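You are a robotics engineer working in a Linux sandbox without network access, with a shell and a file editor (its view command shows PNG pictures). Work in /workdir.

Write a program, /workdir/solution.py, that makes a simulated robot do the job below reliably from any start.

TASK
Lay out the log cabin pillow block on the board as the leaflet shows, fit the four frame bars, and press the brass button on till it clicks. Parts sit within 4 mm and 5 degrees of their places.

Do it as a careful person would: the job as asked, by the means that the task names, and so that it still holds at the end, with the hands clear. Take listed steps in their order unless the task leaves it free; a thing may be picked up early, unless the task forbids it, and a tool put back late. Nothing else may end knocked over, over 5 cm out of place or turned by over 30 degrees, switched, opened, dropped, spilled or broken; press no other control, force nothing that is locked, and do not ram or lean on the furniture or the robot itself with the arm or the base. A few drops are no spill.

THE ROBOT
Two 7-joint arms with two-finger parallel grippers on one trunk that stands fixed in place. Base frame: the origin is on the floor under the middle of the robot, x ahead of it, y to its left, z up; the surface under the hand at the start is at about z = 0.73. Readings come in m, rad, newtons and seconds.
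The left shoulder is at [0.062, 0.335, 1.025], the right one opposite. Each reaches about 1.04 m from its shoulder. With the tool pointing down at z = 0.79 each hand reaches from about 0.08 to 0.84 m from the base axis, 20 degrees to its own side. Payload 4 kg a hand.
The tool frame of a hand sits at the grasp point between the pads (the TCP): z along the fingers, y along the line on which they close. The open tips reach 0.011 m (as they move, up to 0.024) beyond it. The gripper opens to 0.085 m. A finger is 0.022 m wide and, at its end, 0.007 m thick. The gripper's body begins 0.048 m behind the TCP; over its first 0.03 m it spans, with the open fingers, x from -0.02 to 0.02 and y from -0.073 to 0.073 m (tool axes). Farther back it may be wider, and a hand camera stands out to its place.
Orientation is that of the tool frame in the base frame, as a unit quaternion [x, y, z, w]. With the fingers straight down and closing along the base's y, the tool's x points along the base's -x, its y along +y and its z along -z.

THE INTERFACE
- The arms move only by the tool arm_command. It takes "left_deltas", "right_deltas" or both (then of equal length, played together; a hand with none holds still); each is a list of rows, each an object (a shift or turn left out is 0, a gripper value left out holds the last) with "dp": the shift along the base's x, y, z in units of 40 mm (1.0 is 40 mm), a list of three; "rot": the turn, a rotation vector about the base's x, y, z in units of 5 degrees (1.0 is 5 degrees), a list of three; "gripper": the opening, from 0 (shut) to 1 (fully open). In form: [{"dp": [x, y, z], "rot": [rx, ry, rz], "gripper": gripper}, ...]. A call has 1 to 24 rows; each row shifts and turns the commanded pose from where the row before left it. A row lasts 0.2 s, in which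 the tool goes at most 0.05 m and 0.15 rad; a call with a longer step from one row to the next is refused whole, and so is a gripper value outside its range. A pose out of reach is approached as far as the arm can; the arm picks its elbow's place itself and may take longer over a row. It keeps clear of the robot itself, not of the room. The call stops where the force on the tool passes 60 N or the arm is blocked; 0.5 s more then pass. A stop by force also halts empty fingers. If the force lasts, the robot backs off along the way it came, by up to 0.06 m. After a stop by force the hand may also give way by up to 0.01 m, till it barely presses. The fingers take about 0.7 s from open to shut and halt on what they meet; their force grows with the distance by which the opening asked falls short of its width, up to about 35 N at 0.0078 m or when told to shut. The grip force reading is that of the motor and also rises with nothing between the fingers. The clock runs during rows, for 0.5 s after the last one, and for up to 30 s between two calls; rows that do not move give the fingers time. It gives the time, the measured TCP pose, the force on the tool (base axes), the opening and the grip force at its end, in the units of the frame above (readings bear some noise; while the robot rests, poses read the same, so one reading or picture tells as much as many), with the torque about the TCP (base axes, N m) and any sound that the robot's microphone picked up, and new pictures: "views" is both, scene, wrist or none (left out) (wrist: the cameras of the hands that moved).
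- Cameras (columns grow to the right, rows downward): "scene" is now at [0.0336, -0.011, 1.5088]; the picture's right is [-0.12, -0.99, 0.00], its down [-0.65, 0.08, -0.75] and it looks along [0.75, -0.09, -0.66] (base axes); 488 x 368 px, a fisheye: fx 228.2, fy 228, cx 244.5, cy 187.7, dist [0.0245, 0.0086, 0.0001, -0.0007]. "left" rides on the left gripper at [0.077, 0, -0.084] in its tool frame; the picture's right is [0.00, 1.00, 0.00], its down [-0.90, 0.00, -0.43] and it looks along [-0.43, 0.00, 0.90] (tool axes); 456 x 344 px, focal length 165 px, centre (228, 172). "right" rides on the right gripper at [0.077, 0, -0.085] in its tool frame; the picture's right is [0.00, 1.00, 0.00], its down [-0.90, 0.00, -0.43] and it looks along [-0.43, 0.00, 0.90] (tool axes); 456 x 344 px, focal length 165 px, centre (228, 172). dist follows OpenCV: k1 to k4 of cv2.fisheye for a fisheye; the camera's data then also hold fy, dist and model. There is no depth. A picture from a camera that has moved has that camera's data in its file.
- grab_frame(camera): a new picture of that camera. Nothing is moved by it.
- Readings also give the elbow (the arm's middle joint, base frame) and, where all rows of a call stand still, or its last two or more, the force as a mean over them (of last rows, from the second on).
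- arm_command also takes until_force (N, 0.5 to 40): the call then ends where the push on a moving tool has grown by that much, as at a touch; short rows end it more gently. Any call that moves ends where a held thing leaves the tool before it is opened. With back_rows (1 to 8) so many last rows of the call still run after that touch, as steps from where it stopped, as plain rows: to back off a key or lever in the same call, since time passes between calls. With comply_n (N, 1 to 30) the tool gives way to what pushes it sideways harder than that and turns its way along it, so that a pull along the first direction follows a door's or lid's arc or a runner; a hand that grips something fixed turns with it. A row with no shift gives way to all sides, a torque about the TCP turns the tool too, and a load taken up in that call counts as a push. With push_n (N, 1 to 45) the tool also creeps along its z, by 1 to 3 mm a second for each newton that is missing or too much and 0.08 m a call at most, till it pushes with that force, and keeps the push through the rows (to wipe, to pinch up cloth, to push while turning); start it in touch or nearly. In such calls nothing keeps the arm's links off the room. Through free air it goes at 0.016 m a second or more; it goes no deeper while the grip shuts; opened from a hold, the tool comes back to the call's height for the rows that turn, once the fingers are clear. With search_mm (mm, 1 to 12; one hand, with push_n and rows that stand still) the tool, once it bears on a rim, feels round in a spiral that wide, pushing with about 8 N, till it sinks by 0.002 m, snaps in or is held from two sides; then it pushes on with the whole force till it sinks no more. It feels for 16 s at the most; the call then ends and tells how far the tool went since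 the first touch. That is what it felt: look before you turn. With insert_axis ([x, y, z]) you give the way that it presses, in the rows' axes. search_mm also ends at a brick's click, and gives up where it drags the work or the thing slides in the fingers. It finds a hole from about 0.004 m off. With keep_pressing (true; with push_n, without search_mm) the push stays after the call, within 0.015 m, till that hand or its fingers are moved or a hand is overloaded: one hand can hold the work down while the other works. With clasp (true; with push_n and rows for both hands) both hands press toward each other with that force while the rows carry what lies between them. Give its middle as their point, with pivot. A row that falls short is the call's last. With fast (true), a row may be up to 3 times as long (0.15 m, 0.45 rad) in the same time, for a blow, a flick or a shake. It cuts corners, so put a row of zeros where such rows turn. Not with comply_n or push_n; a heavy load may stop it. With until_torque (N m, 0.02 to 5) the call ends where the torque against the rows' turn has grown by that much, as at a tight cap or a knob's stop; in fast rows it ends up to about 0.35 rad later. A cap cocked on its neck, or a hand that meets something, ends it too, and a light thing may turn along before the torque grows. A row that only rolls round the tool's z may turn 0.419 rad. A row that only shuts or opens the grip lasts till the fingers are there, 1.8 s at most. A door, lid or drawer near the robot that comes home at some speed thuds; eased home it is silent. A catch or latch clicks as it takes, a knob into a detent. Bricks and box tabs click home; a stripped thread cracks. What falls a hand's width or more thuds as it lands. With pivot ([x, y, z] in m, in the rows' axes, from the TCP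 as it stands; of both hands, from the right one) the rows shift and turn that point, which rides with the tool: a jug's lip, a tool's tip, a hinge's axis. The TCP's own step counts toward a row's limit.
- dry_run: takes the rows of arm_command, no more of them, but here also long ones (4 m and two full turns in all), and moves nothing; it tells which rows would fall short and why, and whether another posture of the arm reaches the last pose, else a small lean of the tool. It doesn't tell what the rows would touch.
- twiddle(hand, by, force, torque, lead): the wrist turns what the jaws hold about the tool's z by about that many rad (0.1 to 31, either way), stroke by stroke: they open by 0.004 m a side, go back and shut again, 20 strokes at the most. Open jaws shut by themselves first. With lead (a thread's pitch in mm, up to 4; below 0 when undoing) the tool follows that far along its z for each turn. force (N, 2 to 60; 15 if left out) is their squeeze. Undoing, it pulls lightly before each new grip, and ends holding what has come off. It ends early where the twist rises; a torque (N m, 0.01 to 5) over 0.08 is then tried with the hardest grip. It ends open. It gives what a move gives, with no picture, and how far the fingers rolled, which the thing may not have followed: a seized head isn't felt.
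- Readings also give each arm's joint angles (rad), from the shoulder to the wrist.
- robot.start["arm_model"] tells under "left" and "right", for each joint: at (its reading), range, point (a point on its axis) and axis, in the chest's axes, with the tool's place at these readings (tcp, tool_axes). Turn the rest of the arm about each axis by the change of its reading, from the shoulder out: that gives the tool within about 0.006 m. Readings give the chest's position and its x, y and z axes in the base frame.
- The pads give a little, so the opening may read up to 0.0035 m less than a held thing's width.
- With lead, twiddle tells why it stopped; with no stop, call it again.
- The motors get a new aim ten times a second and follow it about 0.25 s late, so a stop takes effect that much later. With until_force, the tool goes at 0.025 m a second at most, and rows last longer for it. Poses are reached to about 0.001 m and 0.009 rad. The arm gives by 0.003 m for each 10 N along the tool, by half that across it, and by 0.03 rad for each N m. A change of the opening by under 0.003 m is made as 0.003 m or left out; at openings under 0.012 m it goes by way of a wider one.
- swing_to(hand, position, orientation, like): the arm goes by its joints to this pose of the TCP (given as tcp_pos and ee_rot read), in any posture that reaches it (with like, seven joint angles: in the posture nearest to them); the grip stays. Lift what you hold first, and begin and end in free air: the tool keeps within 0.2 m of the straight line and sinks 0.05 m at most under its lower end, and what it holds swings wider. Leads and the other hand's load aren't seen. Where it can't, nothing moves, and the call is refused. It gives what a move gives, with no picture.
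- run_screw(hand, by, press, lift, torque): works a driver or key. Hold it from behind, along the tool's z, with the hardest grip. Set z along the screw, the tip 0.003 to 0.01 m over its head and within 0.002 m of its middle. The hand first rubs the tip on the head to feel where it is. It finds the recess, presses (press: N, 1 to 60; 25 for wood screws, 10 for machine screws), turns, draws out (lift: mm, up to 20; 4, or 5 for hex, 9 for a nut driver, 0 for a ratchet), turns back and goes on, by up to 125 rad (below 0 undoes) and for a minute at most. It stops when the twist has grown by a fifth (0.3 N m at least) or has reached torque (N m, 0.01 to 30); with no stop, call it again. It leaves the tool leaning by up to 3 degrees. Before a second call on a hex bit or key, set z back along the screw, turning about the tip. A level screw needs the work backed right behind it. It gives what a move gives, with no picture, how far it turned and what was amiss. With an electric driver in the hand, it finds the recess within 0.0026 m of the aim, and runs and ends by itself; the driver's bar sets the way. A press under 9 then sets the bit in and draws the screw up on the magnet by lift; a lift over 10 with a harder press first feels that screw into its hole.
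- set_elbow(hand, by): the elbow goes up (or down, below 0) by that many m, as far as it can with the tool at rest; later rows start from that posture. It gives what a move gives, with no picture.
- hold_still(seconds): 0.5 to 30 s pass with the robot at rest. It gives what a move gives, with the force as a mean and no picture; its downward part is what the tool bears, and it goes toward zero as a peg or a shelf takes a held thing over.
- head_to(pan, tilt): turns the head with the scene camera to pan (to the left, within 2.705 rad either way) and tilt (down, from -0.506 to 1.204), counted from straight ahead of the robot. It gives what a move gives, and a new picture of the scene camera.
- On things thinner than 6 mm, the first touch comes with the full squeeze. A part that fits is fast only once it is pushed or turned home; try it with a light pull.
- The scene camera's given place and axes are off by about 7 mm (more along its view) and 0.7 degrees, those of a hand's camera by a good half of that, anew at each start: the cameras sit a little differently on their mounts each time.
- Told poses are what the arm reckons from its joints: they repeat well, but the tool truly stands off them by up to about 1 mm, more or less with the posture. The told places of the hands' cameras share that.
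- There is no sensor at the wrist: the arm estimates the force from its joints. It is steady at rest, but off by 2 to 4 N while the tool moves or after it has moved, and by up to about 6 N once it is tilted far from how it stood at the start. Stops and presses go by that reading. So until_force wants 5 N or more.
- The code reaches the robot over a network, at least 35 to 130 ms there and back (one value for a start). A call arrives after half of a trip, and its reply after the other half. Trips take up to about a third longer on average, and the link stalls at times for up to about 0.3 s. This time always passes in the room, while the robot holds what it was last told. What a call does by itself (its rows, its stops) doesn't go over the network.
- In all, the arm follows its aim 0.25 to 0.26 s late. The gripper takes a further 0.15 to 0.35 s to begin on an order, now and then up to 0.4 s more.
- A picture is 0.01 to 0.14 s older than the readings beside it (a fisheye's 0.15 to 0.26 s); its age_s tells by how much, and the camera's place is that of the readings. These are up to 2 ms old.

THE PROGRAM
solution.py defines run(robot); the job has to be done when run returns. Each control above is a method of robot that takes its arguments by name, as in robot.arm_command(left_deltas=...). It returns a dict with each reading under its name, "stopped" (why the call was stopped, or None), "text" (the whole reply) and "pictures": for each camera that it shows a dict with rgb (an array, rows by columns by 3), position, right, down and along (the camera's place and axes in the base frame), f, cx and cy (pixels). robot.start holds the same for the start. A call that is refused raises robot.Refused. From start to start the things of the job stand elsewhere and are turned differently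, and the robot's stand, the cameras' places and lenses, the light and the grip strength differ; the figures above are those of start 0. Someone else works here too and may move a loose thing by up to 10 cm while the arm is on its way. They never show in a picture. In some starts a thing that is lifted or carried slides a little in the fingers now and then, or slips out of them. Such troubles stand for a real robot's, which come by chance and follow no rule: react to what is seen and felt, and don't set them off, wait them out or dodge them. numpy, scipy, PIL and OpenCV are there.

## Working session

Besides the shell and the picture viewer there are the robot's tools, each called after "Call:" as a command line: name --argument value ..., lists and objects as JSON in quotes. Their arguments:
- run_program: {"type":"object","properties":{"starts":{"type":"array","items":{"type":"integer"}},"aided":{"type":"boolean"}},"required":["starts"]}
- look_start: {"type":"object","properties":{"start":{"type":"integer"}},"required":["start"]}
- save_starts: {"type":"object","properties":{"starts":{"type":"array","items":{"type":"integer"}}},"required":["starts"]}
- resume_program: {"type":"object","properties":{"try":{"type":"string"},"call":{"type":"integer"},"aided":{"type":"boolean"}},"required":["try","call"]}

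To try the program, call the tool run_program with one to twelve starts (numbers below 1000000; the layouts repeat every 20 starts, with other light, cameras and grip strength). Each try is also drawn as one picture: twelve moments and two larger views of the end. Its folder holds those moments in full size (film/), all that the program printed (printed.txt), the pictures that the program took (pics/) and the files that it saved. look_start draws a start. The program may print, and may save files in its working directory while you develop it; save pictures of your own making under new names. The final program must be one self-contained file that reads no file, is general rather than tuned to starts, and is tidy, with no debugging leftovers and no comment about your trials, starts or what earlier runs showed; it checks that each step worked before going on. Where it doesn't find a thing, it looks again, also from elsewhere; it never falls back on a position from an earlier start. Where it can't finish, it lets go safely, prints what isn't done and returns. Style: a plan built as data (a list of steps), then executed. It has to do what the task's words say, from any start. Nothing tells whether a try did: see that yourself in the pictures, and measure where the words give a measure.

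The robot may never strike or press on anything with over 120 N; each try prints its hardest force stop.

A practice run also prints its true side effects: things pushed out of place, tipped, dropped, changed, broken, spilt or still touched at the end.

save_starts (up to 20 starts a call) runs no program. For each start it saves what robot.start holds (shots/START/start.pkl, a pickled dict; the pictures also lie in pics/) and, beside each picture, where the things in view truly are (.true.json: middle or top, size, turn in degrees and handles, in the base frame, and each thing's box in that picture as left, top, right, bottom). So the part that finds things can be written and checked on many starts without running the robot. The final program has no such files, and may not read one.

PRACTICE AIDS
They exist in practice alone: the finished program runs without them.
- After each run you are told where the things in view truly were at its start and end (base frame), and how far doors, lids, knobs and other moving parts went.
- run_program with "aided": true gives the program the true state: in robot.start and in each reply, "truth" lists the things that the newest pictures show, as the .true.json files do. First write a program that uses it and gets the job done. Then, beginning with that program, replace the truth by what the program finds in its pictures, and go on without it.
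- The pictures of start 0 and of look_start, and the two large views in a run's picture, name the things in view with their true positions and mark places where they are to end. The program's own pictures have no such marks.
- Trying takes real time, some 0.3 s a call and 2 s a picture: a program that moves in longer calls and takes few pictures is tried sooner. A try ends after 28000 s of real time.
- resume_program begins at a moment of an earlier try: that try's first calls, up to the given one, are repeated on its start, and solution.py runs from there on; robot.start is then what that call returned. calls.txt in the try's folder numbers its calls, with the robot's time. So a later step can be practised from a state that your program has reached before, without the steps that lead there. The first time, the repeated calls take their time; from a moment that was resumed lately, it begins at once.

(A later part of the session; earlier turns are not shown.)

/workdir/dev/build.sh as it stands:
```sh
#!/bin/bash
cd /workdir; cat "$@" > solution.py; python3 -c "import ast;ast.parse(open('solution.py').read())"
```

```bash
cd /workdir && sed -n 1,340p src/80_job.py
```

```text
# ---------------------------------------------------------------------------- the job

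ROUNDS = 24                     # of looking and acting, for one part
# How far a strip may lie from its place: next to the frame, inside the block, and after three pushes.
OUTER_SLACK, INNER_SLACK, LAST_SLACK = 1.5 * MM, 2.1 * MM, 2.7 * MM
PUSHER = np.array([FINGER_HALF_WIDTH, 10 * MM])     # half the width and half the thickness of the shut fingers


def offset_from(place, part, pose):
    """The part's pose in the frame of its place, turned as little as its symmetry allows."""
    offset = inverse(place) @ pose
    return offset @ turn(z=wrapped(heading(offset), spins_of(part)[1]) - heading(offset))


def outward_frame(step, board):
    """The step's place, with y pointing away from the middle of the board."""
    yaw = 90 * round(np.degrees(np.arctan2(step.y, step.x)) / 90) - 90
    return place_of(step, board, yaw - step.turn)


def outermost_of(steps):
    """The strips that hem in all others once these steps are done."""
    return [step for step in steps if step.action == "lay"][-4:]


@dataclass
class Track:
    """What is known of one step's part."""
    last_seen: np.ndarray = None
    source: np.ndarray = None   # where it lay in its tray
    rounds: int = 0
    pushes: int = 0
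    drags: int = 0
    standing: bool = False      # whether the fingers found it on its side
    failed: list = field(default_factory=list)      # the tool poses of grips that didn't take it


class Job:
    def __init__(self, robot):
        self.robot = robot
        self.hands = [Hand(robot, "left"), Hand(robot, "right")]
        self.hand = self.hands[0]       # the hand at work; the other one is parked
        self.grip = None                # set while it holds a part
        self.shots = []                 # the pictures in which a part was last measured
        self.surveys = {}               # each hand's picture of its tray
        self.tracks = {step: Track() for step in PLAN}
        self.laid = {}                  # for each finished step, its part's pose in the board's frame
        self.in_doubt = False           # whether the block has to be looked over before more is put on it

    # ------------------------------------------------------------------------ getting ready

    def prepare(self):
        board = board_in(self.robot.start["pictures"]["scene"])
        for hand in self.hands:
            hand.board = shift(0.5, 0.0, TABLE_Z + BOARD_THICK) if board is None else board
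        for hand in self.hands[::-1]:
            hand.unwind()
            hand.raise_elbow()
            hand.go(self.parking_place(hand))
        for self.hand in self.hands:
            for attempt in range(5):
                try:
                    if attempt or board is None:
                        self.park()
                        self.move_board(self.look_round())
                    self.measure_board()
                    break
                except Trouble as trouble:
                    print(trouble)
                    self.note("TROUBLE " + str(trouble), None)
                    self.rise()
            else:
                raise Stuck("the board can't be measured")
            self.park()

    def look_round(self):
        """Turns the head until it sees the bare board. Returns the board's rough pose."""
        for pan, tilt in ((0.0, 0.9), (0.4, 0.8), (-0.4, 0.8), (0.0, 0.6), (0.0, 1.15)):
            board = board_in(self.robot.head_to(pan=pan, tilt=tilt)["pictures"]["scene"])
            if board is not None:
                return board
        raise Trouble("the board is nowhere to be seen")

    def measure_board(self):
        """Calibrates the hand's camera on the board, and feels how high the board lies."""
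        hand, shots, out = self.hand, [], self.hand.outward
        hand.mount = hand.told_mount
        for x, y, z, yaw in ((0, 0, 0.21, -90), (-0.06, 0.05, 0.14, -90), (0, 0.07, 0.16, 0), (-0.03, -0.06, 0.12, 0),
                             (-0.06, 0, 0.14, 90)):
            hand.go(hand.within_reach(tool_at(*hand.board[:3, 3] + [x, out * y, z], out * yaw) @ shift(-0.03)), look=True)
            shots.append(hand.shot)
            if len(shots) == 1:
                board = board_in(hand.shot.picture)
                if board is None:
                    raise Trouble("the board isn't where it was seen before")
                self.move_board(board)
        self.move_board(calibrate(hand, shots, hand.board))
        self.note("calib", hand.board)
        spot = carry(hand.board, [-0.04, out * 0.04, 0])
        above = tips_at(tool_at(*spot, 0), spot[2] + 8 * MM, 0.0)
        hand.go(0.0, raised(above, 0.05), raised(above, 0.02))
        if hand.move(raised(above, -16 * MM), step=3 * MM, until_force=8) or hand.pose[2, 3] > above[2, 3]:
            raise Trouble("the board can't be felt")
        hand.board = flat(*hand.board[:2, 3], lowest_tip(hand.pose, 0.0), heading(hand.board))
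        self.rise()
        self.move_board(calibrate(hand, shots, hand.board))

    # ------------------------------------------------------------------------ getting about

    def parking_place(self, hand):
        x, y, z = hand.board[:3, 3]
        return hand.within_reach(tool_at(max(x, 0.44), y + hand.outward * 0.33, z + 0.26, -90 * hand.outward))

    def park(self):
        """Moves the hand out of the other's way, to where it overlooks its tray."""
        self.travel(self.parking_place(self.hand), FULL_OPENING, look=True)
        self.surveys[self.hand] = self.hand.shot
        if self.hand.drift > 0.4:
            self.hand.straighten()

    def use(self, hand):
        if self.hand.drift > 1.4 or hand is not self.hand and distance(self.hand.aim, self.parking_place(self.hand)) > 0.05:
            self.park()
        self.hand = hand

    def travel(self, goal, *then, **options):
        """Goes to the goal, gently with a part in hand. A long way runs in front of the leaflet behind the board."""
        hand = self.hand
        far = distance(hand.aim, goal) > 0.1 or abs(heading(hand.aim) - heading(goal)) > 20
        line = hand.board[0, 3] + 0.04 if far else np.inf
        height = max(hand.aim[2, 3], goal[2, 3])
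        corners = [shift(min(0.0, line - pose[0, 3]), 0, height - pose[2, 3]) @ pose for pose in (hand.aim, goal)]
        way = [hand.within_reach(blend_tool(*corners, share)) for share in np.linspace(0, 1, 9)]
        hand.go(way + [goal], *then, step=0.04 if self.grip is None else 0.018, **options)

    def rise(self):
        """Lifts the fingers straight up, clear of all parts."""
        hand = self.hand
        for _ in range(5):
            hand.follow(2.5 * MM)
            lift = hand.board[2, 3] + 0.05 - lowest_tip(hand.aim, hand.opening)
            if lift < 5 * MM:
                return
            hand.move(raised(hand.aim, lift), step=0.02)
        raise Trouble(f"the {hand.side} hand can't rise")

    # ------------------------------------------------------------------------ keeping track of things

    def move_board(self, board):
        """Notes that the board lies there. Each hand keeps the height that it has felt."""
        yaw = heading(self.hand.board) + wrapped(heading(board) - heading(self.hand.board), 90)
        for hand in self.hands:
            hand.board = flat(*board[:2, 3], hand.board[2, 3], yaw)

    def follow_board(self, shots, reaches=(6, 3, 1.5)):
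        """Takes the loose board's pose from these pictures. Returns whether they show it."""
        board = fit_board(shots, self.hand.board, [(step.part, place) for step, place in self.laid.items()], reaches)
        self.note("board", None if board is None else inverse(self.hand.board) @ board)
        if board is not None:
            self.move_board(board)
        return board is not None

    def find_board(self):
        """Looks at the board from above. If it has been moved, the patch on it or the head's view leads to it."""
        hand = self.hand
        for _ in range(3):
            self.travel(hand.within_reach(tool_at(*hand.board[:3, 3] + [0, hand.outward * 0.03, 0.2], -90 * hand.outward)),
                        FULL_OPENING, look=True)
            if self.follow_board([hand.shot], (12, 6, 3, 1.5)):
                return
            if self.laid:
                for _, patch in sightings(hand.shot, PATCH, raised(hand.board, BLOCK_HEIGHT)[:3, 3], 0.2)[:1]:
                    self.move_board(patch)
            else:
                self.park()
                self.move_board(self.look_round())
        raise Trouble("the board is nowhere to be seen")

    def ruled_out(self, part):
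        """A test for points where this part is not to be sought: on the leaflet, or on a laid part of like colour."""
        board = self.hand.board
        alike = (part.colour, "yellow") if part is BUTTON else (part.colour,)

        def test(points):
            x, y = np.moveaxis(points[..., :2] - board[:2, 3], -1, 0)
            out = (x > 0.17) & (y > -0.19) & (y < 0.26)
            for step, place in self.laid.items():
                if step.part.colour in alike:
                    out |= covers(step.part, board @ place, points, 3 * MM)
            return out

        return test

    def seek(self, shot, step, middle, half):
        """Places in the picture where the step's part may lie, down on the table or up on other parts."""
        found = []
        for level in (-5 * MM, 14 * MM):
            height = shot.hand.board[2, 3] + level + step.part.size[2] / 2
            found += sightings(shot, step.part, [*middle[:2], height], half, self.ruled_out(step.part))
            if found and found[0][0] > 0.8:
                break
        return found

    def guesses(self, step):
        """Yields places where the part may lie, looking farther afield for as long as more are asked for."""
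        def best_of(shots, least):
            found = [seen for shot in shots for seen in self.seek(shot, step, shot.tool[:3, 3], 0.3) if seen[0] > least]
            place = place_of(step, self.hand.board)
            return [pose for score, pose in sorted(found, key=lambda seen: 0.5 * distance(seen[1], place) - seen[0])][:2]

        if self.tracks[step].last_seen is not None:
            yield self.tracks[step].last_seen
        else:
            yield from best_of(self.surveys.values(), 0.45 if step.part is BUTTON else 0.7)
        for hand in sorted(self.hands, key=lambda hand: hand is not self.hand):
            for x, y, z, yaw in ((0, 0.1, 0.22, -90), (0, 0.33, 0.26, -90), (-0.1, 0.3, 0.22, 0), (0.08, 0.38, 0.26, 0)):
                self.use(hand)
                out = hand.outward
                self.travel(hand.within_reach(tool_at(*hand.board[:3, 3] + [x, out * y, z], out * yaw)), FULL_OPENING, look=True)
                yield from best_of([hand.shot], 0.4)

    def inspect(self, step, guess):
        """Measures the step's part at this place or near it, from aside and from just over the grip.

        Returns its pose, or None.
        """
        part = step.part
        for _ in range(4):
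            grip = choose_grip(self.hands, step, guess, lambda hand, tool: 6 * (hand is not self.hand) + self.detour(hand, tool))
            if grip is None:
                return None
            self.use(grip.hand)
            hand = self.hand
            self.travel(view_of(part, grip), FULL_OPENING, look=True)
            view = hand.shot
            if covers(BOARD, hand.board, guess[:3, 3]):
                on_board = inverse(hand.board) @ guess
                self.follow_board([view])
                guess = hand.board @ on_board
            quality, pose = fit_part([view], part, guess)
            self.note("view", pose if quality > FAIR else None)
            if quality < 0.75 or self.ruled_out(part)(pose[:3, 3]):
                found = self.seek(view, step, guess[:3, 3], 0.2)
                if not found:
                    return None
                _, rough = max(found, key=lambda seen: seen[0] - 2 * distance(seen[1], guess))
                if distance(rough, guess) > 25 * MM or abs(heading(offset_from(guess, part, rough))) > 20:
                    self.note("moved", rough)
                    guess = rough
                    continue
                self.note("sought", rough)
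                _, pose = max((quality - 0.1, pose), (0.5, rough), fit_part([view], part, rough), key=lambda fit: fit[0])
            guess = pose
            grip = choose_grip([hand], step, guess, self.detour)
            if grip is None:
                continue
            self.travel(raised(grip.tool, HOVER), part.size[1] + 2 * FINGER_ROOM, look=True)
            self.shots = [view, hand.shot]
            pose = measure_part(self.shots, part, pose)
            self.note("loose", pose)
            if pose is not None and filling(hand.shot, part, pose) > 0.5:
                return pose
        return None

    @staticmethod
    def detour(hand, tool):
        return abs(heading(tool) - heading(hand.aim)) / 30

    def locate(self, step):
        """Finds the step's part and measures it. The hand that can take it is left hovering over it."""
        for guess in self.guesses(step):
            pose = self.inspect(step, guess)
            self.note("found", pose)
            if pose is not None:
                self.tracks[step].last_seen = flat(*pose[:3, 3], heading(pose))
                return pose
        raise Trouble(f"the {step.part.name} is nowhere to be seen")

    # ------------------------------------------------------------------------ picking up and carrying

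    def pick(self, step, pose, track):
        """Takes the part so that it can go to the step's place: where there is room, and not as has failed before."""
        hand, part = self.hand, step.part
        clutter = clutter_in(self.shots[0], pose)

        def drawback(hand, tool):
            tried = sum(distance(tool, old) < 5 * MM and abs(tool[:3, 1] @ old[:3, 1]) > 0.9 for old in track.failed)
            return 20 * tried + 200 * clutter(finger_room(part, tool)).mean() + self.detour(hand, tool)

        grip = choose_grip([hand], step, pose, drawback)
        if grip is None or sum(distance(old, pose) < part.size[0] / 3 + 0.03 for old in track.failed) >= 2:
            self.drag(part, pose, clutter, track)
            raise Trouble(f"the {part.name} lay where the fingers couldn't take it")
        self.note(f"crowd {clutter(finger_room(part, grip.tool)).mean():.2f}", grip.held)
        track.failed.append(grip.tool)
        above = shift(*18 * MM * pose[:3, 2]) @ grip.tool
        if np.linalg.norm(turn_between(grip.tool, hand.aim)) > 10:
            self.travel(raised(above, 22 * MM))
        self.travel(above, part.size[1] + 2 * FINGER_ROOM)
        if not hand.move(grip.tool, step=4 * MM, until_force=9):
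            self.note("blocked", inverse(grip.tool) @ hand.pose)
            if hand.pose[2, 3] > grip.tool[2, 3] + GRIP_DEPTH[part.kind] - 3 * MM:
                raise Trouble(f"the fingers met something beside the {part.name}")
        hand.go(0.0)
        self.note("shut", inverse(grip.tool) @ hand.pose)
        if not self.holds(part):
            raise Trouble(f"the fingers missed the {part.name}")
        track.failed.clear()
        track.standing = hand.opening < np.mean(part.size[1:])
        self.grip = grip
        slide = carry(inverse(hand.pose @ grip.held), pose[:3, 3])
        grip.held = grip.held @ shift(slide[0], 0, slide[2])
        lowest = carry(pose, corners_of(part))[:, 2].min()
        lift = max(hand.board[2, 3] + CARRY_HEIGHT - lowest, 12 * MM)
        upright = flat(*pose[:2, 3], lowest + lift + part.size[2] / 2, heading(grip.tool @ grip.held)) @ inverse(grip.held)
        hand.go([raised(grip.tool, lift / 2), hand.within_reach(upright)], step=0.015)

    def holds(self, part):
        return np.abs(self.hand.opening - np.array(part.size[1:])).min() < 3.5 * MM and self.hand.read("grip_force") > 10

    def drag(self, part, pose, clutter, track):
        """Slides a part sideways with the finger tips on its top: to its freer side first, and then farther to the other."""
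        beside = plan_grid([0, part.size[1] / 2 + 12 * MM, -part.size[2] / 2], part.size[0] / 2, 8 * MM, 2 * MM).reshape(-1, 3)
        sides = sorted((-1, 1), key=lambda side: clutter(carry(pose, beside * [1, side, 1])).mean() + side * pose[2, 1])
        way = sides[track.drags % 2] * (18 + 10 * (track.drags % 2)) * MM * pose[:3, 1] * [1, 1, 0]
        track.drags += 1
        track.failed.clear()
        self.in_doubt |= covers(BOARD, self.hand.board, pose[:3, 3])
        self.touch(carry(pose, [0, 0, part.size[2] / 2]), heading(pose))
        self.hand.move(shift(*way) @ self.hand.aim, step=2 * MM, push_n=6)
        self.note("drag", shift(*way))
        track.last_seen = shift(*way) @ track.last_seen

    def tool_for(self, step, height, aside=(0, 0)):
        """The tool's pose that has the held part this high over its place, and this far aside in the board's frame."""
        return place_of(step, self.hand.board @ shift(*aside, height), self.grip.spin) @ inverse(self.grip.held)

    def bring(self, step, aside=(0, 0)):
        """Carries the part over its place, and looks there how it and the board lie."""
```

```bash
cd /workdir && sed -n 341,700p src/80_job.py; cat dev/sum.sh dev/ed.py
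```

```text
        hand, grip, part = self.hand, self.grip, step.part
        self.travel(self.tool_for(step, CARRY_HEIGHT, aside), look=True)
        if not self.holds(part):
            raise Trouble(f"the {part.name} has slipped out")
        expected = hand.shot.tool @ grip.held
        quality, pose = fit_part([hand.shot], part, expected, IN_HAND, (7, 4, 2, 1.5))
        self.note("held", None if quality < FAIR else inverse(expected) @ pose)
        if quality > FAIR and distance(pose, expected) > {"bar": 0.0, "button": 1.5 * MM}.get(part.kind, 3.5 * MM):
            grip.held = inverse(hand.shot.tool) @ pose
        hand.shot.blank(part, hand.shot.tool @ grip.held)
        if not self.follow_board([hand.shot]):
            self.let_go(step)
            self.find_board()
            raise Trouble("the board has been moved")

    def release(self):
        self.hand.go(min(self.hand.opening + 8 * MM, FULL_OPENING))
        self.grip = None
        self.rise()

    def set_down(self, tool):
        """Carries the held part over the place that it has at this pose of the tool, and lowers it till it rests."""
        self.rise()
        self.travel(raised(tool, max(0.02, self.hand.aim[2, 3] - tool[2, 3])))
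        self.hand.go(raised(tool, 0.02), step=0.02)
        self.hand.move(raised(tool, -MM), step=4 * MM, until_force=8)

    def topple(self, part, floor):
        """Tips over the part that stands between the fingers: one pad takes its upper edge round the far lower one."""
        hand, thick, high = self.hand, part.size[2], part.size[1] - 5 * MM
        hand.go(thick + 10 * MM)
        ahead = hand.aim[:3, 1] * [1, 1, 0]
        start = tips_at(shift(*5 * MM * ahead) @ hand.aim, floor + high, thick + 10 * MM)
        hand.move([shift(*(thick * (1 - np.cos(tip)) + high * np.sin(tip)) * ahead)
                   @ raised(start, thick * np.sin(tip) - high * (1 - np.cos(tip))) for tip in np.radians(range(0, 71, 10))],
                  step=2 * MM)

    def set_aside(self, step, pose, track):
        """Lays a part that has fallen flat in its tray again. Returns whether that is within reach."""
        source = inverse(self.hand.board) @ track.source
        back = Step("set_aside", step.part, *carry(source, [0, 0, -step.part.size[2] / 2]), heading(source))
        if choose_grip([self.hand], back, pose) is None:
            return False
        self.pick(back, pose, track)
        self.set_down(self.tool_for(back, 0.0) @ shift(y=-10 * MM * track.standing))
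        if track.standing:
            self.topple(step.part, self.hand.board[2, 3] + back.z)
        self.release()
        track.last_seen, track.standing = track.source, False
        return True

    def let_go(self, step):
        """Frees the hand after trouble. A part still held is set down where it came from."""
        hand = self.hand
        for _ in range(3):
            gripping = hand.opening > 5 * MM and hand.read("grip_force") > 10
            try:
                if self.grip is not None:
                    self.in_doubt |= covers(BOARD, hand.board, hand.pose[:3, 3], step.part.size[0] / 2)
                    if gripping:
                        self.set_down(self.grip.tool)
                    else:
                        fallen, self.grip = hand.pose @ self.grip.held, None
                        self.tracks[step].last_seen = flat(*fallen[:2, 3], hand.board[2, 3] + 8 * MM, heading(fallen))
                return self.release() if gripping else self.rise()
            except (Trouble, self.robot.Refused) as trouble:
                print(f"{step.part.name}: {trouble}")

    # ------------------------------------------------------------------------ putting parts in place

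    def lowest_clear(self, step):
        """How high over its place the held part is when the finger tips just clear the block."""
        tips = lowest_tip(self.tool_for(step, 0.0), step.part.size[1])
        return max(0.5 * MM, self.hand.board[2, 3] + BLOCK_HEIGHT + 1.5 * MM - tips)

    def lower_onto_pins(self, step, start, end, engaged):
        """Lowers the held part from just over its pins, feeling round for them until it is lower than `engaged`."""
        hand = self.hand
        for along, across in ((0, 0), (1.5, 0), (-1.5, 0), (0, 1.2), (0, -1.2), (3, 0), (-3, 0)):
            over = self.tool_for(step, start)
            over = shift(*flat(0, 0, 0, heading(over))[:3, :2] @ [along * MM, across * MM]) @ over
            hand.go(raised(hand.aim, max(0.0, over[2, 3] - hand.aim[2, 3])), over)
            hand.settle(over)
            height, low = start, raised(hand.aim, end - start)
            for _ in range(4):
                finished = hand.move(low, step=2 * MM, until_force=12)
                height, before = start + hand.pose[2, 3] - over[2, 3], height
                self.note("low", inverse(self.tool_for(step, 0) @ self.grip.held) @ hand.pose @ self.grip.held)
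                if finished or before - height < 0.7 * MM:
                    break
            if not self.holds(step.part):
                raise Trouble(f"the {step.part.name} has slipped out")
            if height < engaged:
                return
        raise Trouble(f"the {step.part.name} doesn't go onto its pins")

    def thread(self, step):
        self.bring(step)
        self.lower_onto_pins(step, POST_HEIGHT + 2.5 * MM, 1.5 * MM, 12 * MM)
        self.release()

    def lay(self, step):
        """Lowers the strip a little outside its place, moves it in against the block and lets it sink there."""
        hand = self.hand
        aside = 4 * MM * outward_frame(step, np.eye(4))[:2, 1]
        self.bring(step, aside)
        height = self.lowest_clear(step)
        hand.go(self.tool_for(step, BLOCK_HEIGHT + 4 * MM, aside))
        hand.move(self.tool_for(step, height, aside), self.tool_for(step, height), step=3 * MM, until_force=10)
        self.note("low", inverse(self.tool_for(step, height) @ self.grip.held) @ hand.pose @ self.grip.held)
        if not self.holds(step.part) or hand.pose[2, 3] > self.tool_for(step, height + 3 * MM)[2, 3]:
            raise Trouble(f"the {step.part.name} doesn't go down beside the block")
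        self.release()

    def fit(self, step):
        """Looks with the bar held over the block, where it hides neither the board's edge nor the dowels."""
        self.bring(step, -45 * MM * outward_frame(step, np.eye(4))[:2, 1])
        aside, over = 2 * MM * np.sign([step.x, step.y]), DOWEL_HEIGHT + 2.5 * MM
        self.hand.go(self.tool_for(step, CARRY_HEIGHT, aside), self.tool_for(step, over, aside), step=0.02)
        self.lower_onto_pins(step, over, self.lowest_clear(step), DOWEL_HEIGHT - 4 * MM)
        self.release()

    def press(self, step):
        self.bring(step)
        self.lower_onto_pins(step, POST_HEIGHT + 2.5 * MM - step.z, 2 * MM, POST_HEIGHT - 3 * MM - step.z)
        self.release()
        self.press_home(step)

    def press_home(self, step):
        """Presses the button, if it is felt to sit on its post, harder and harder until it clicks and is down.

        Returns how high over its place it is felt in the end.
        """
        def clicked():
            return any(word in sound for hand in self.hands for sound in hand.heard for word in ("snap", "click"))

        hand, place = self.hand, place_of(step, self.hand.board)
        top = carry(place, [0, 0, BUTTON.size[2] / 2])
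        self.touch(top, heading(hand.aim))
        proud = lowest_tip(hand.pose, 0.0) - top[2]
        self.note("touch", shift(z=proud))
        for force in (12, 20, 28, 36, 45):
            if -2 * MM < proud < 4 * MM and not clicked():
                hand.command([{}] * 10, push_n=force)
        proud = lowest_tip(hand.pose, 0.0) - top[2]
        self.note("press", shift(z=proud))
        self.rise()
        if abs(proud) < (2.5 * MM if clicked() else MM):
            self.laid[step] = inverse(hand.board) @ place
        return proud

    # ------------------------------------------------------------------------ checking and correcting

    def fingertips_at(self, point, yaw, toward=(0, 0, 0)):
        """A pose in reach for the shut fingers, with their tips at this point, or just behind it to push `toward`."""
        hand = self.hand
        yaw = min((wrapped(yaw + spin) for spin in (0, 180)), key=lambda way: abs(way - heading(hand.aim)) + 500 * (abs(way) > WRIST_YAW))
        tips = list(product(*zip(-PUSHER, PUSHER), (tip_reach(0.0) - 10 * MM, tip_reach(0.0))))
        for lean in (0, -8, 8, -16, 16, -24, 24):
            tool = tips_at(tool_at(*point, yaw, lean) @ shift(z=-tip_reach(0.0)), point[2], 0.0)
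            tool = shift(*np.multiply(toward, -((carry(tool, tips) - point) @ toward).max())) @ tool
            if hand.reaches(tool) and hand.reaches(raised(tool, 0.04)):
                return tool
        raise Trouble("the fingers can't reach there")

    def touch(self, point, yaw):
        """Sets the shut finger tips down on a part's top."""
        tool = self.fingertips_at(point, yaw)
        self.travel(raised(tool, 0.03), 0.0)
        self.hand.go(raised(tool, 10 * MM))
        self.hand.move(raised(tool, -6 * MM), step=2 * MM, until_force=6)

    def push(self, frame, spots, toward, end, margin):
        """Pushes with the shut fingers at the first of these spots on a strip that has no dowel behind it.

        All is given in the frame of the strip's place: the push goes `toward`, and ends `end` short of the middle.
        """
        toward = np.array(toward, float)
        pins = carry(inverse(frame) @ self.hand.board, PINS)[:, :2]

        def room(spot):
            return min(3.5 * MM, (np.abs(pins - spot[:2] + toward[:2] * (PUSHER + margin / 2)) - PUSHER).max(1).min())

        spot = max(spots, key=room)
        way = frame[:3, :3] @ toward
        touch = self.fingertips_at(carry(frame, [*spot[:2], -4 * MM]), heading(frame), way)
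        start, goal = shift(*-margin * way) @ touch, shift(*(-spot @ toward - end) * way) @ touch
        self.travel(raised(start, 0.04), 0.0)
        self.hand.go(raised(start, 18 * MM))
        if self.hand.move(start, step=4 * MM, until_force=8):
            if self.hand.move(goal, step=3 * MM, until_force=10):
                self.hand.settle(goal)
            self.hand.go(shift(*-2 * MM * way) @ self.hand.aim)
        self.note("pushed", inverse(goal) @ self.hand.pose)
        self.rise()

    def push_home(self, step, offset, slack):
        """One push that brings a strip nearer to its place: at its end once it lies straight, else at its outer side."""
        frame, track, (length, width, _) = outward_frame(step, self.hand.board), self.tracks[step], step.part.size
        along, out, skew = offset[0, 3], offset[1, 3], offset[1, 0]
        margin = 4 * MM + 13 * MM * abs(skew)
        if abs(along) > slack and out + abs(skew) * length / 2 < 7 * MM:
            end = np.sign(along)
            spots = [carry(offset, [end * length / 2, side * MM, 0]) for side in (0, -5, 5, -10, 10, -14, 14)]
            self.push(frame, spots, [-end, 0, 0], length / 2, margin)
            track.last_seen = frame @ flat(0, out, 0, heading(offset))
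        else:
            at = np.sign(skew) * min((length - abs(along)) / 4, 45 * MM) * (abs(skew) * length > slack) - along / 2
            spots = [carry(offset, [at + side * MM, width / 2, 0]) for side in (0, -8, 8, -16, 16)]
            self.push(frame, spots, [0, -1, 0], width / 2, margin)
            track.last_seen = frame @ shift(along)
        track.pushes += 1

    def help_home(self, step, pose):
        """Notes the step as done if its part is home, or else does the next thing that the part needs."""
        hand, part, track = self.hand, step.part, self.tracks[step]
        on_board = covers(BOARD, hand.board, pose[:3, 3], 0.01)
        if on_board and not self.follow_board(self.shots):
            return self.find_board()
        if track.source is None and not on_board and tilt_of(pose) < 3:
            track.source = pose
        frame = outward_frame(step, hand.board) if part.kind == "strip" else place_of(step, hand.board)
        offset = offset_from(frame, part, pose)
        (along, out, up), skew, length = offset[:3, 3], abs(heading(offset)), part.size[0]
        up += abs(offset[2, 0]) * length / 2
        on_pins = part.holes and np.hypot(along, out) < 3 * MM and skew < 3
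        if np.hypot(along, out) < 0.05:
            self.note("seat", offset)
        if part.kind == "strip" and up < 7 * MM and tilt_of(pose) < 12 and skew < 30 \
                and abs(along) < length / 2 and -3 * MM < out < 14 * MM:
            slack = LAST_SLACK if track.pushes >= 3 else OUTER_SLACK if step in outermost_of(PLAN) else INNER_SLACK
            if abs(along) < slack and out + np.radians(skew) * length / 2 < slack and skew < 3.5:
                self.laid[step] = inverse(hand.board) @ pose
            else:
                self.push_home(step, offset, slack)
        elif part is BUTTON and np.hypot(along, out) < 6 * MM:
            proud = self.press_home(step)
            if proud > 4 * MM:          # it stands on top of the post
                self.put_in(step, raised(frame, proud), False)
        elif on_pins and up < 3 * MM:
            self.laid[step] = inverse(hand.board) @ pose
        elif on_pins and up < DOWEL_HEIGHT and track.pushes < 2:
            track.pushes += 1
            for x, _ in part.holes:
                self.touch(carry(pose, [x or 16 * MM, 0, part.size[2] / 2]), heading(pose))
                hand.command([{}] * 10, push_n=15)
                self.rise()
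        else:
            self.put_in(step, pose, track.standing or tilt_of(pose) > 12 or on_board and self.in_doubt)

    def put_in(self, step, pose, fallen):
        """Carries out the step. A fallen part is first set aside, and a block that is in doubt is first looked over."""
        track = self.tracks[step]
        if fallen and track.source is not None and self.set_aside(step, pose, track):
            return
        if self.in_doubt:
            return self.look_over(step)
        self.pick(step, pose, track)
        if track.standing:
            raise Trouble(f"the {step.part.name} stands on its side")
        getattr(self, step.action)(step)
        track.last_seen = place_of(step, self.hand.board)

    def look_over(self, step):
        """Makes sure of all that was laid before this step.

        The four outermost strips hem in the rest, so they are pushed home until all stay. Any other
        part that isn't seen in its place is struck off, to be looked at closely.
        """
        self.in_doubt = False
        before = PLAN[:PLAN.index(step)]
        ring = [] if step.part is BUTTON else outermost_of(before) or before
        while not all([self.attend(earlier) for earlier in reversed(ring)]):
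            pass
        if len(before) > len(ring):
            self.find_board()
            for earlier in set(before) - set(ring):
                if earlier in self.laid and filling(self.hand.shot, earlier.part, self.hand.board @ self.laid[earlier]) < 0.4:
                    self.note(f"STRUCK {PLAN.index(earlier)}", None)
                    self.strike_off(earlier)

    def strike_off(self, step):
        self.tracks[step].last_seen = self.hand.board @ self.laid.pop(step)

    def note(self, *what):
        pass

    def attend(self, step):
        """One round of looking at the step's part and acting on it. Returns whether it is home."""
        self.step = step
        track = self.tracks[step]
        if step in self.laid:
            self.strike_off(step)
        else:
            track.rounds += 1
        if track.rounds > ROUNDS:
            raise Stuck(f"the {step.part.name} won't go into its place")
        try:
            self.help_home(step, self.locate(step))
        except (Trouble, self.robot.Refused) as trouble:
            print(f"{step.part.name}: {trouble}")
            self.note("TROUBLE " + str(trouble), None)
            self.let_go(step)
        return step in self.laid

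    def unfinished(self):
        return [step for step in PLAN if step not in self.laid]

    def execute(self):
        """Works through the plan in its order."""
        while self.unfinished():
            step = self.unfinished()[0]
            self.in_doubt |= step in CHECKPOINTS and self.tracks[step].rounds == 0
            if self.attend(step):
                self.park()

    def give_up(self):
        """Lets go safely and takes the hand at work out of the way."""
        self.let_go(PLAN[0])
        with suppress(Trouble, self.robot.Refused):
            self.park()


def run(robot):
    job = Job(robot)
    try:
        job.prepare()
        job.execute()
    except (Stuck, Trouble, robot.Refused) as reason:
        print(f"Stopping: {reason}.")
        job.give_up()
    left = [step.part.name for step in job.unfinished()]
    print("Not done: " + ", ".join(left) if left else "All done.")
#!/bin/bash
for d in /workdir/runs/$1*; do echo "== $(basename $d) last: $(tail -1 $d/notes.txt | cut -c1-24) pushes $(( $(grep -c ' seat ' $d/notes.txt) - 19 )) lows $(grep -c ' low ' $d/notes.txt)"; grep -E "TROUBLE| moved |HEARD|DRIFT|SHORT|STRUCK|(view|loose|found|board) +None" $d/notes.txt | grep -v "HEARD snap STOP None" | grep -v "c[0-9] SHORT" | grep -v "DRIFT.*\[-\?[0-3]\.[0-9], -\?[0-3]\.[0-9], -\?[0-9]*\.[0-9]\] \[-\?0" | grep -v "DRIFT.*-\(1[0-9]\|[5-9]\)\.[0-9]\] " | sed -e 's/None (.*) #/#/; s/None (.*//' | cut -c1-${2:-130} | head -${3:-14}; done
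class Ed:
    def __init__(s,name):
        import glob; s.p=glob.glob(f'/workdir/src/{name}*')[0]; s.s=open(s.p).read()
    def sub(s,old,new):
        assert s.s.count(old)==1,(old,s.s.count(old)); s.s=s.s.replace(old,new); s.w(); return s
    def cut(s,a,b,new):
        assert s.s.count(a)==1,(a,s.s.count(a)); i=s.s.index(a); j=s.s.index(b,i+1) if b else len(s.s); s.s=s.s[:i]+new+s.s[j:]; s.w(); return s
    def w(s): open(s.p,'w').write(s.s)
```

```bash
cd /workdir && dev/build.sh src/[0-9]*.py dev/log.py dev/drop.py && wc -l solution.py
```

```text
1667 solution.py
```

Call:
run_program --starts '[210,211,213]' --aided true

```text
start 210: the program ran to its end; ended at 1892 s after 832 calls; force stops 0; side effects: none; picture: runs/028_start210/film.png
truly, at the start (base frame, m): patchwork board middle [0.615, 0.007, 0.748], turned -93.0 degrees; middle patch middle [0.495, -0.211, 0.745], turned -104.0 degrees; short calico strip middle [0.616, 0.197, 0.745], turned -90.0 degrees; long calico strip middle [0.46, 0.388, 0.745], turned -90.0 degrees; short calico strip middle [0.465, -0.307, 0.745], turned -90.0 degrees; long calico strip middle [0.62, -0.209, 0.745], turned -90.0 degrees; short calico strip middle [0.512, 0.224, 0.745], turned -90.0 degrees; long calico strip middle [0.512, 0.363, 0.745], turned -90.0 degrees; short calico strip middle [0.621, -0.348, 0.745], turned -90.0 degrees; long calico strip middle [0.517, -0.336, 0.745], turned -90.0 degrees; short calico strip middle [0.46, 0.25, 0.745], turned -90.0 degrees; long calico strip middle [0.616, 0.337, 0.745], turned -90.0 degrees; short calico strip middle [0.569, -0.316, 0.745], turned -90.0 degrees; long calico strip middle [0.564, 0.3, 0.745], turned -90.0 degrees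; frame bar middle [0.668, 0.3, 0.746], turned -90.0 degrees; frame bar middle [0.672, -0.285, 0.746], turned -90.0 degrees
truly, at the end (base frame, m): patchwork board middle [0.615, 0.007, 0.748], turned -93.0 degrees; middle patch middle [0.614, 0.008, 0.75], turned -92.0 degrees; short calico strip middle [0.612, -0.03, 0.75], turned -2.0 degrees; long calico strip middle [0.577, -0.004, 0.75], turned -92.0 degrees; short calico strip middle [0.602, 0.045, 0.75], turned 178.0 degrees; long calico strip middle [0.651, 0.006, 0.75], turned -92.0 degrees; short calico strip middle [0.611, -0.055, 0.75], turned -2.0 degrees; long calico strip middle [0.551, -0.003, 0.75], turned -92.0 degrees; short calico strip middle [0.604, 0.071, 0.75], turned 178.0 degrees; long calico strip middle [0.677, 0.005, 0.75], turned -93.0 degrees; short calico strip middle [0.61, -0.082, 0.75], turned -3.0 degrees; long calico strip middle [0.525, -0.002, 0.75], turned -93.0 degrees; short calico strip middle [0.605, 0.097, 0.75], turned 178.0 degrees; long calico strip middle [0.703, 0.003, 0.75], turned -93.0 degrees; frame bar middle [0.728, 0.013, 0.751], turned -93.0 degrees; frame bar middle [0.62, -0.106, 0.751], turned 178.0 degrees
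['PRINT Not done: frame bar, brass button'] troubles 17 moved 6

start 211: the program ran to its end; ended at 1514 s after 635 calls; force stops 0; side effects: none; picture: runs/028_start211/film.png
truly, at the start (base frame, m): patchwork board middle [0.46, 0.05, 0.748], turned -90.0 degrees; middle patch middle [0.322, -0.142, 0.745], turned -91.0 degrees; short calico strip middle [0.469, 0.236, 0.745], turned -91.0 degrees; long calico strip middle [0.316, 0.43, 0.745], turned -91.0 degrees; short calico strip middle [0.311, -0.256, 0.745], turned -91.0 degrees; long calico strip middle [0.469, -0.163, 0.745], turned -91.0 degrees; short calico strip middle [0.366, 0.265, 0.745], turned -91.0 degrees; long calico strip middle [0.368, 0.404, 0.745], turned -91.0 degrees; short calico strip middle [0.467, -0.302, 0.745], turned -91.0 degrees; long calico strip middle [0.363, -0.287, 0.745], turned -91.0 degrees; short calico strip middle [0.314, 0.292, 0.745], turned -91.0 degrees; long calico strip middle [0.472, 0.376, 0.745], turned -91.0 degrees; short calico strip middle [0.415, -0.268, 0.745], turned -91.0 degrees; long calico strip middle [0.428, 0.314, 0.745], turned 88.0 degrees; frame bar middle [0.523, 0.338, 0.746], turned -91.0 degrees; frame bar middle [0.52, -0.24, 0.746], turned -91.0 degrees
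truly, at the end (base frame, m): patchwork board middle [0.459, 0.05, 0.748], turned -90.0 degrees; middle patch middle [0.459, 0.049, 0.75], turned -89.0 degrees; short calico strip middle [0.46, 0.013, 0.75], turned 1.0 degrees; long calico strip middle [0.423, 0.036, 0.75], turned -89.0 degrees; short calico strip middle [0.447, 0.086, 0.75], turned -179.0 degrees; long calico strip middle [0.497, 0.049, 0.75], turned -90.0 degrees; short calico strip middle [0.461, -0.014, 0.75], turned 0.0 degrees; long calico strip middle [0.397, 0.035, 0.75], turned -89.0 degrees; short calico strip middle [0.446, 0.112, 0.75], turned -179.0 degrees; long calico strip middle [0.523, 0.049, 0.75], turned -90.0 degrees; short calico strip middle [0.46, -0.04, 0.75], turned 0.0 degrees; long calico strip middle [0.371, 0.036, 0.75], turned -90.0 degrees; short calico strip middle [0.446, 0.138, 0.75], turned -180.0 degrees; long calico strip middle [0.548, 0.051, 0.75], turned 90.0 degrees; frame bar middle [0.346, 0.039, 0.751], turned -90.0 degrees; frame bar middle [0.47, -0.063, 0.751], turned -180.0 degrees
['PRINT All done.'] troubles 9 moved 5

start 213: the program ran to its end; ended at 1765 s after 883 calls; force stops 0; side effects: none; picture: runs/028_start213/film.png
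truly, at the start (base frame, m): patchwork board middle [0.347, 0.098, 0.748], turned -92.0 degrees; middle patch middle [0.269, -0.105, 0.745], turned -90.0 degrees; short calico strip middle [0.423, 0.293, 0.745], turned -87.0 degrees; long calico strip middle [0.259, 0.477, 0.745], turned -87.0 degrees; short calico strip middle [0.26, -0.22, 0.745], turned -90.0 degrees; long calico strip middle [0.416, -0.124, 0.745], turned -90.0 degrees; short calico strip middle [0.318, 0.316, 0.745], turned -87.0 degrees; long calico strip middle [0.312, 0.455, 0.745], turned -87.0 degrees; short calico strip middle [0.416, -0.263, 0.745], turned -90.0 degrees; long calico strip middle [0.312, -0.25, 0.745], turned -90.0 degrees; short calico strip middle [0.265, 0.339, 0.745], turned -87.0 degrees; long calico strip middle [0.417, 0.433, 0.745], turned -87.0 degrees; short calico strip middle [0.364, -0.23, 0.745], turned -90.0 degrees; long calico strip middle [0.367, 0.394, 0.745], turned -87.0 degrees; frame bar middle [0.471, 0.399, 0.746], turned -87.0 degrees; frame bar middle [0.468, -0.2, 0.746], turned -90.0 degrees
truly, at the end (base frame, m): patchwork board middle [0.416, 0.083, 0.748], turned -92.0 degrees; middle patch middle [0.415, 0.083, 0.75], turned -92.0 degrees; short calico strip middle [0.414, 0.047, 0.75], turned -2.0 degrees; long calico strip middle [0.378, 0.072, 0.75], turned -92.0 degrees; short calico strip middle [0.404, 0.121, 0.75], turned 178.0 degrees; long calico strip middle [0.452, 0.082, 0.75], turned -92.0 degrees; short calico strip middle [0.413, 0.021, 0.75], turned -2.0 degrees; long calico strip middle [0.352, 0.073, 0.75], turned -92.0 degrees; short calico strip middle [0.405, 0.146, 0.75], turned 178.0 degrees; long calico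 strip middle [0.478, 0.081, 0.75], turned -92.0 degrees; short calico strip middle [0.412, -0.006, 0.75], turned 178.0 degrees; long calico strip middle [0.326, 0.074, 0.75], turned -92.0 degrees; short calico strip middle [0.405, 0.173, 0.75], turned 178.0 degrees; long calico strip middle [0.504, 0.08, 0.75], turned -92.0 degrees; frame bar middle [0.303, 0.078, 0.751], turned -92.0 degrees; frame bar middle [0.422, -0.03, 0.751], turned 178.0 degrees
['PRINT Not done: brass button'] troubles 16 moved 4
```

```bash
cd /workdir && dev/sum.sh 028 120 70 | cut -c1-120 | grep -E "==|TROUBLE|STRUCK|HEARD"
```

```text
== 028_start210 last: PRINT Not done: frame ba pushes 43 lows 16
 0 r t93 c35 TROUBLE INJECTED at 0.83 
 1 l t176 c77 TROUBLE INJECTED at 0.93 
 6 l t402 c177 TROUBLE INJECTED at 0.71 
 7 r t540 c238 TROUBLE INJECTED at 0.67 
 8 r t670 c289 TROUBLE INJECTED at 0.98 
15 l t1142 c481 TROUBLE INJECTED at 0.59 
16 r t1288 c534 TROUBLE INJECTED at 0.28 
16 r t1349 c552 TROUBLE the frame bar stands on its side 
16 r t1445 c589 TROUBLE the frame bar stands on its side 
16 r t1489 c615 TROUBLE the frame bar stands on its side 
16 r t1535 c642 TROUBLE the frame bar stands on its side 
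16 r t1582 c668 TROUBLE the frame bar stands on its side 
16 r t1626 c694 TROUBLE the frame bar stands on its side 
16 r t1669 c720 TROUBLE the frame bar stands on its side 
16 r t1712 c746 TROUBLE the frame bar stands on its side 
16 r t1756 c772 TROUBLE the frame bar stands on its side 
16 r t1808 c800 TROUBLE the frame bar stands on its side 
== 028_start211 last: PRINT All done. pushes 38 lows 20
 0 r t95 c36 TROUBLE INJECTED at 0.69 
   c152 HEARD None STOP stopped in row 4 (left hand): the held thing left the tool; the commanded pose is now the measur
 6 l t366 c152 TROUBLE the left arm stopped: stopped in row 4 (left hand): the held thing left the tool; the commanded p
 6 l t384 c164 TROUBLE INJECTED at 0.11 
   c171 HEARD None STOP stopped in row 13 (left hand): the held thing left the tool; the commanded pose is now the measu
 6 l t398 c171 TROUBLE the left arm stopped: stopped in row 13 (left hand): the held thing left the tool; the commanded 
 8 r t568 c245 TROUBLE INJECTED at 0.97 
 9 l t696 c296 TROUBLE INJECTED at 0.77 
14 r t1141 c472 TROUBLE INJECTED at 0.89 
15 l t1268 c525 TROUBLE INJECTED at 0.19 
   c611 HEARD None STOP stopped in row 12 (right hand): the held thing left the tool; the commanded pose is now the meas
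17 r t1470 c611 TROUBLE the right arm stopped: stopped in row 12 (right hand): the held thing left the tool; the command
== 028_start213 last: PRINT Not done: brass bu pushes 15 lows 96
 0 r t94 c36 TROUBLE INJECTED at 0.14 
 0 r t134 c54 TROUBLE the board has been moved #8
11 r t569 c243 TROUBLE INJECTED at 0.74 
16 l t940 c387 TROUBLE INJECTED at 0.59 
   c429 HEARD None STOP stopped in row 18 (right hand): the held thing left the tool; the commanded pose is now the meas
17 r t1061 c429 TROUBLE the right arm stopped: stopped in row 18 (right hand): the held thing left the tool; the command
17 r t1113 c460 TROUBLE the brass button doesn't go onto its pins 
17 r t1180 c504 TROUBLE the brass button doesn't go onto its pins 
17 r t1246 c545 TROUBLE the brass button doesn't go onto its pins 
17 r t1310 c587 TROUBLE the brass button doesn't go onto its pins 
17 r t1373 c630 TROUBLE the brass button doesn't go onto its pins 
17 r t1436 c669 TROUBLE the brass button doesn't go onto its pins 
17 r t1499 c710 TROUBLE the brass button doesn't go onto its pins 
17 r t1558 c748 TROUBLE the brass button doesn't go onto its pins 
17 r t1618 c785 TROUBLE the brass button doesn't go onto its pins 
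17 r t1687 c832 TROUBLE the brass button doesn't go onto its pins 
17 r t1752 c876 TROUBLE the brass button doesn't go onto its pins 
```

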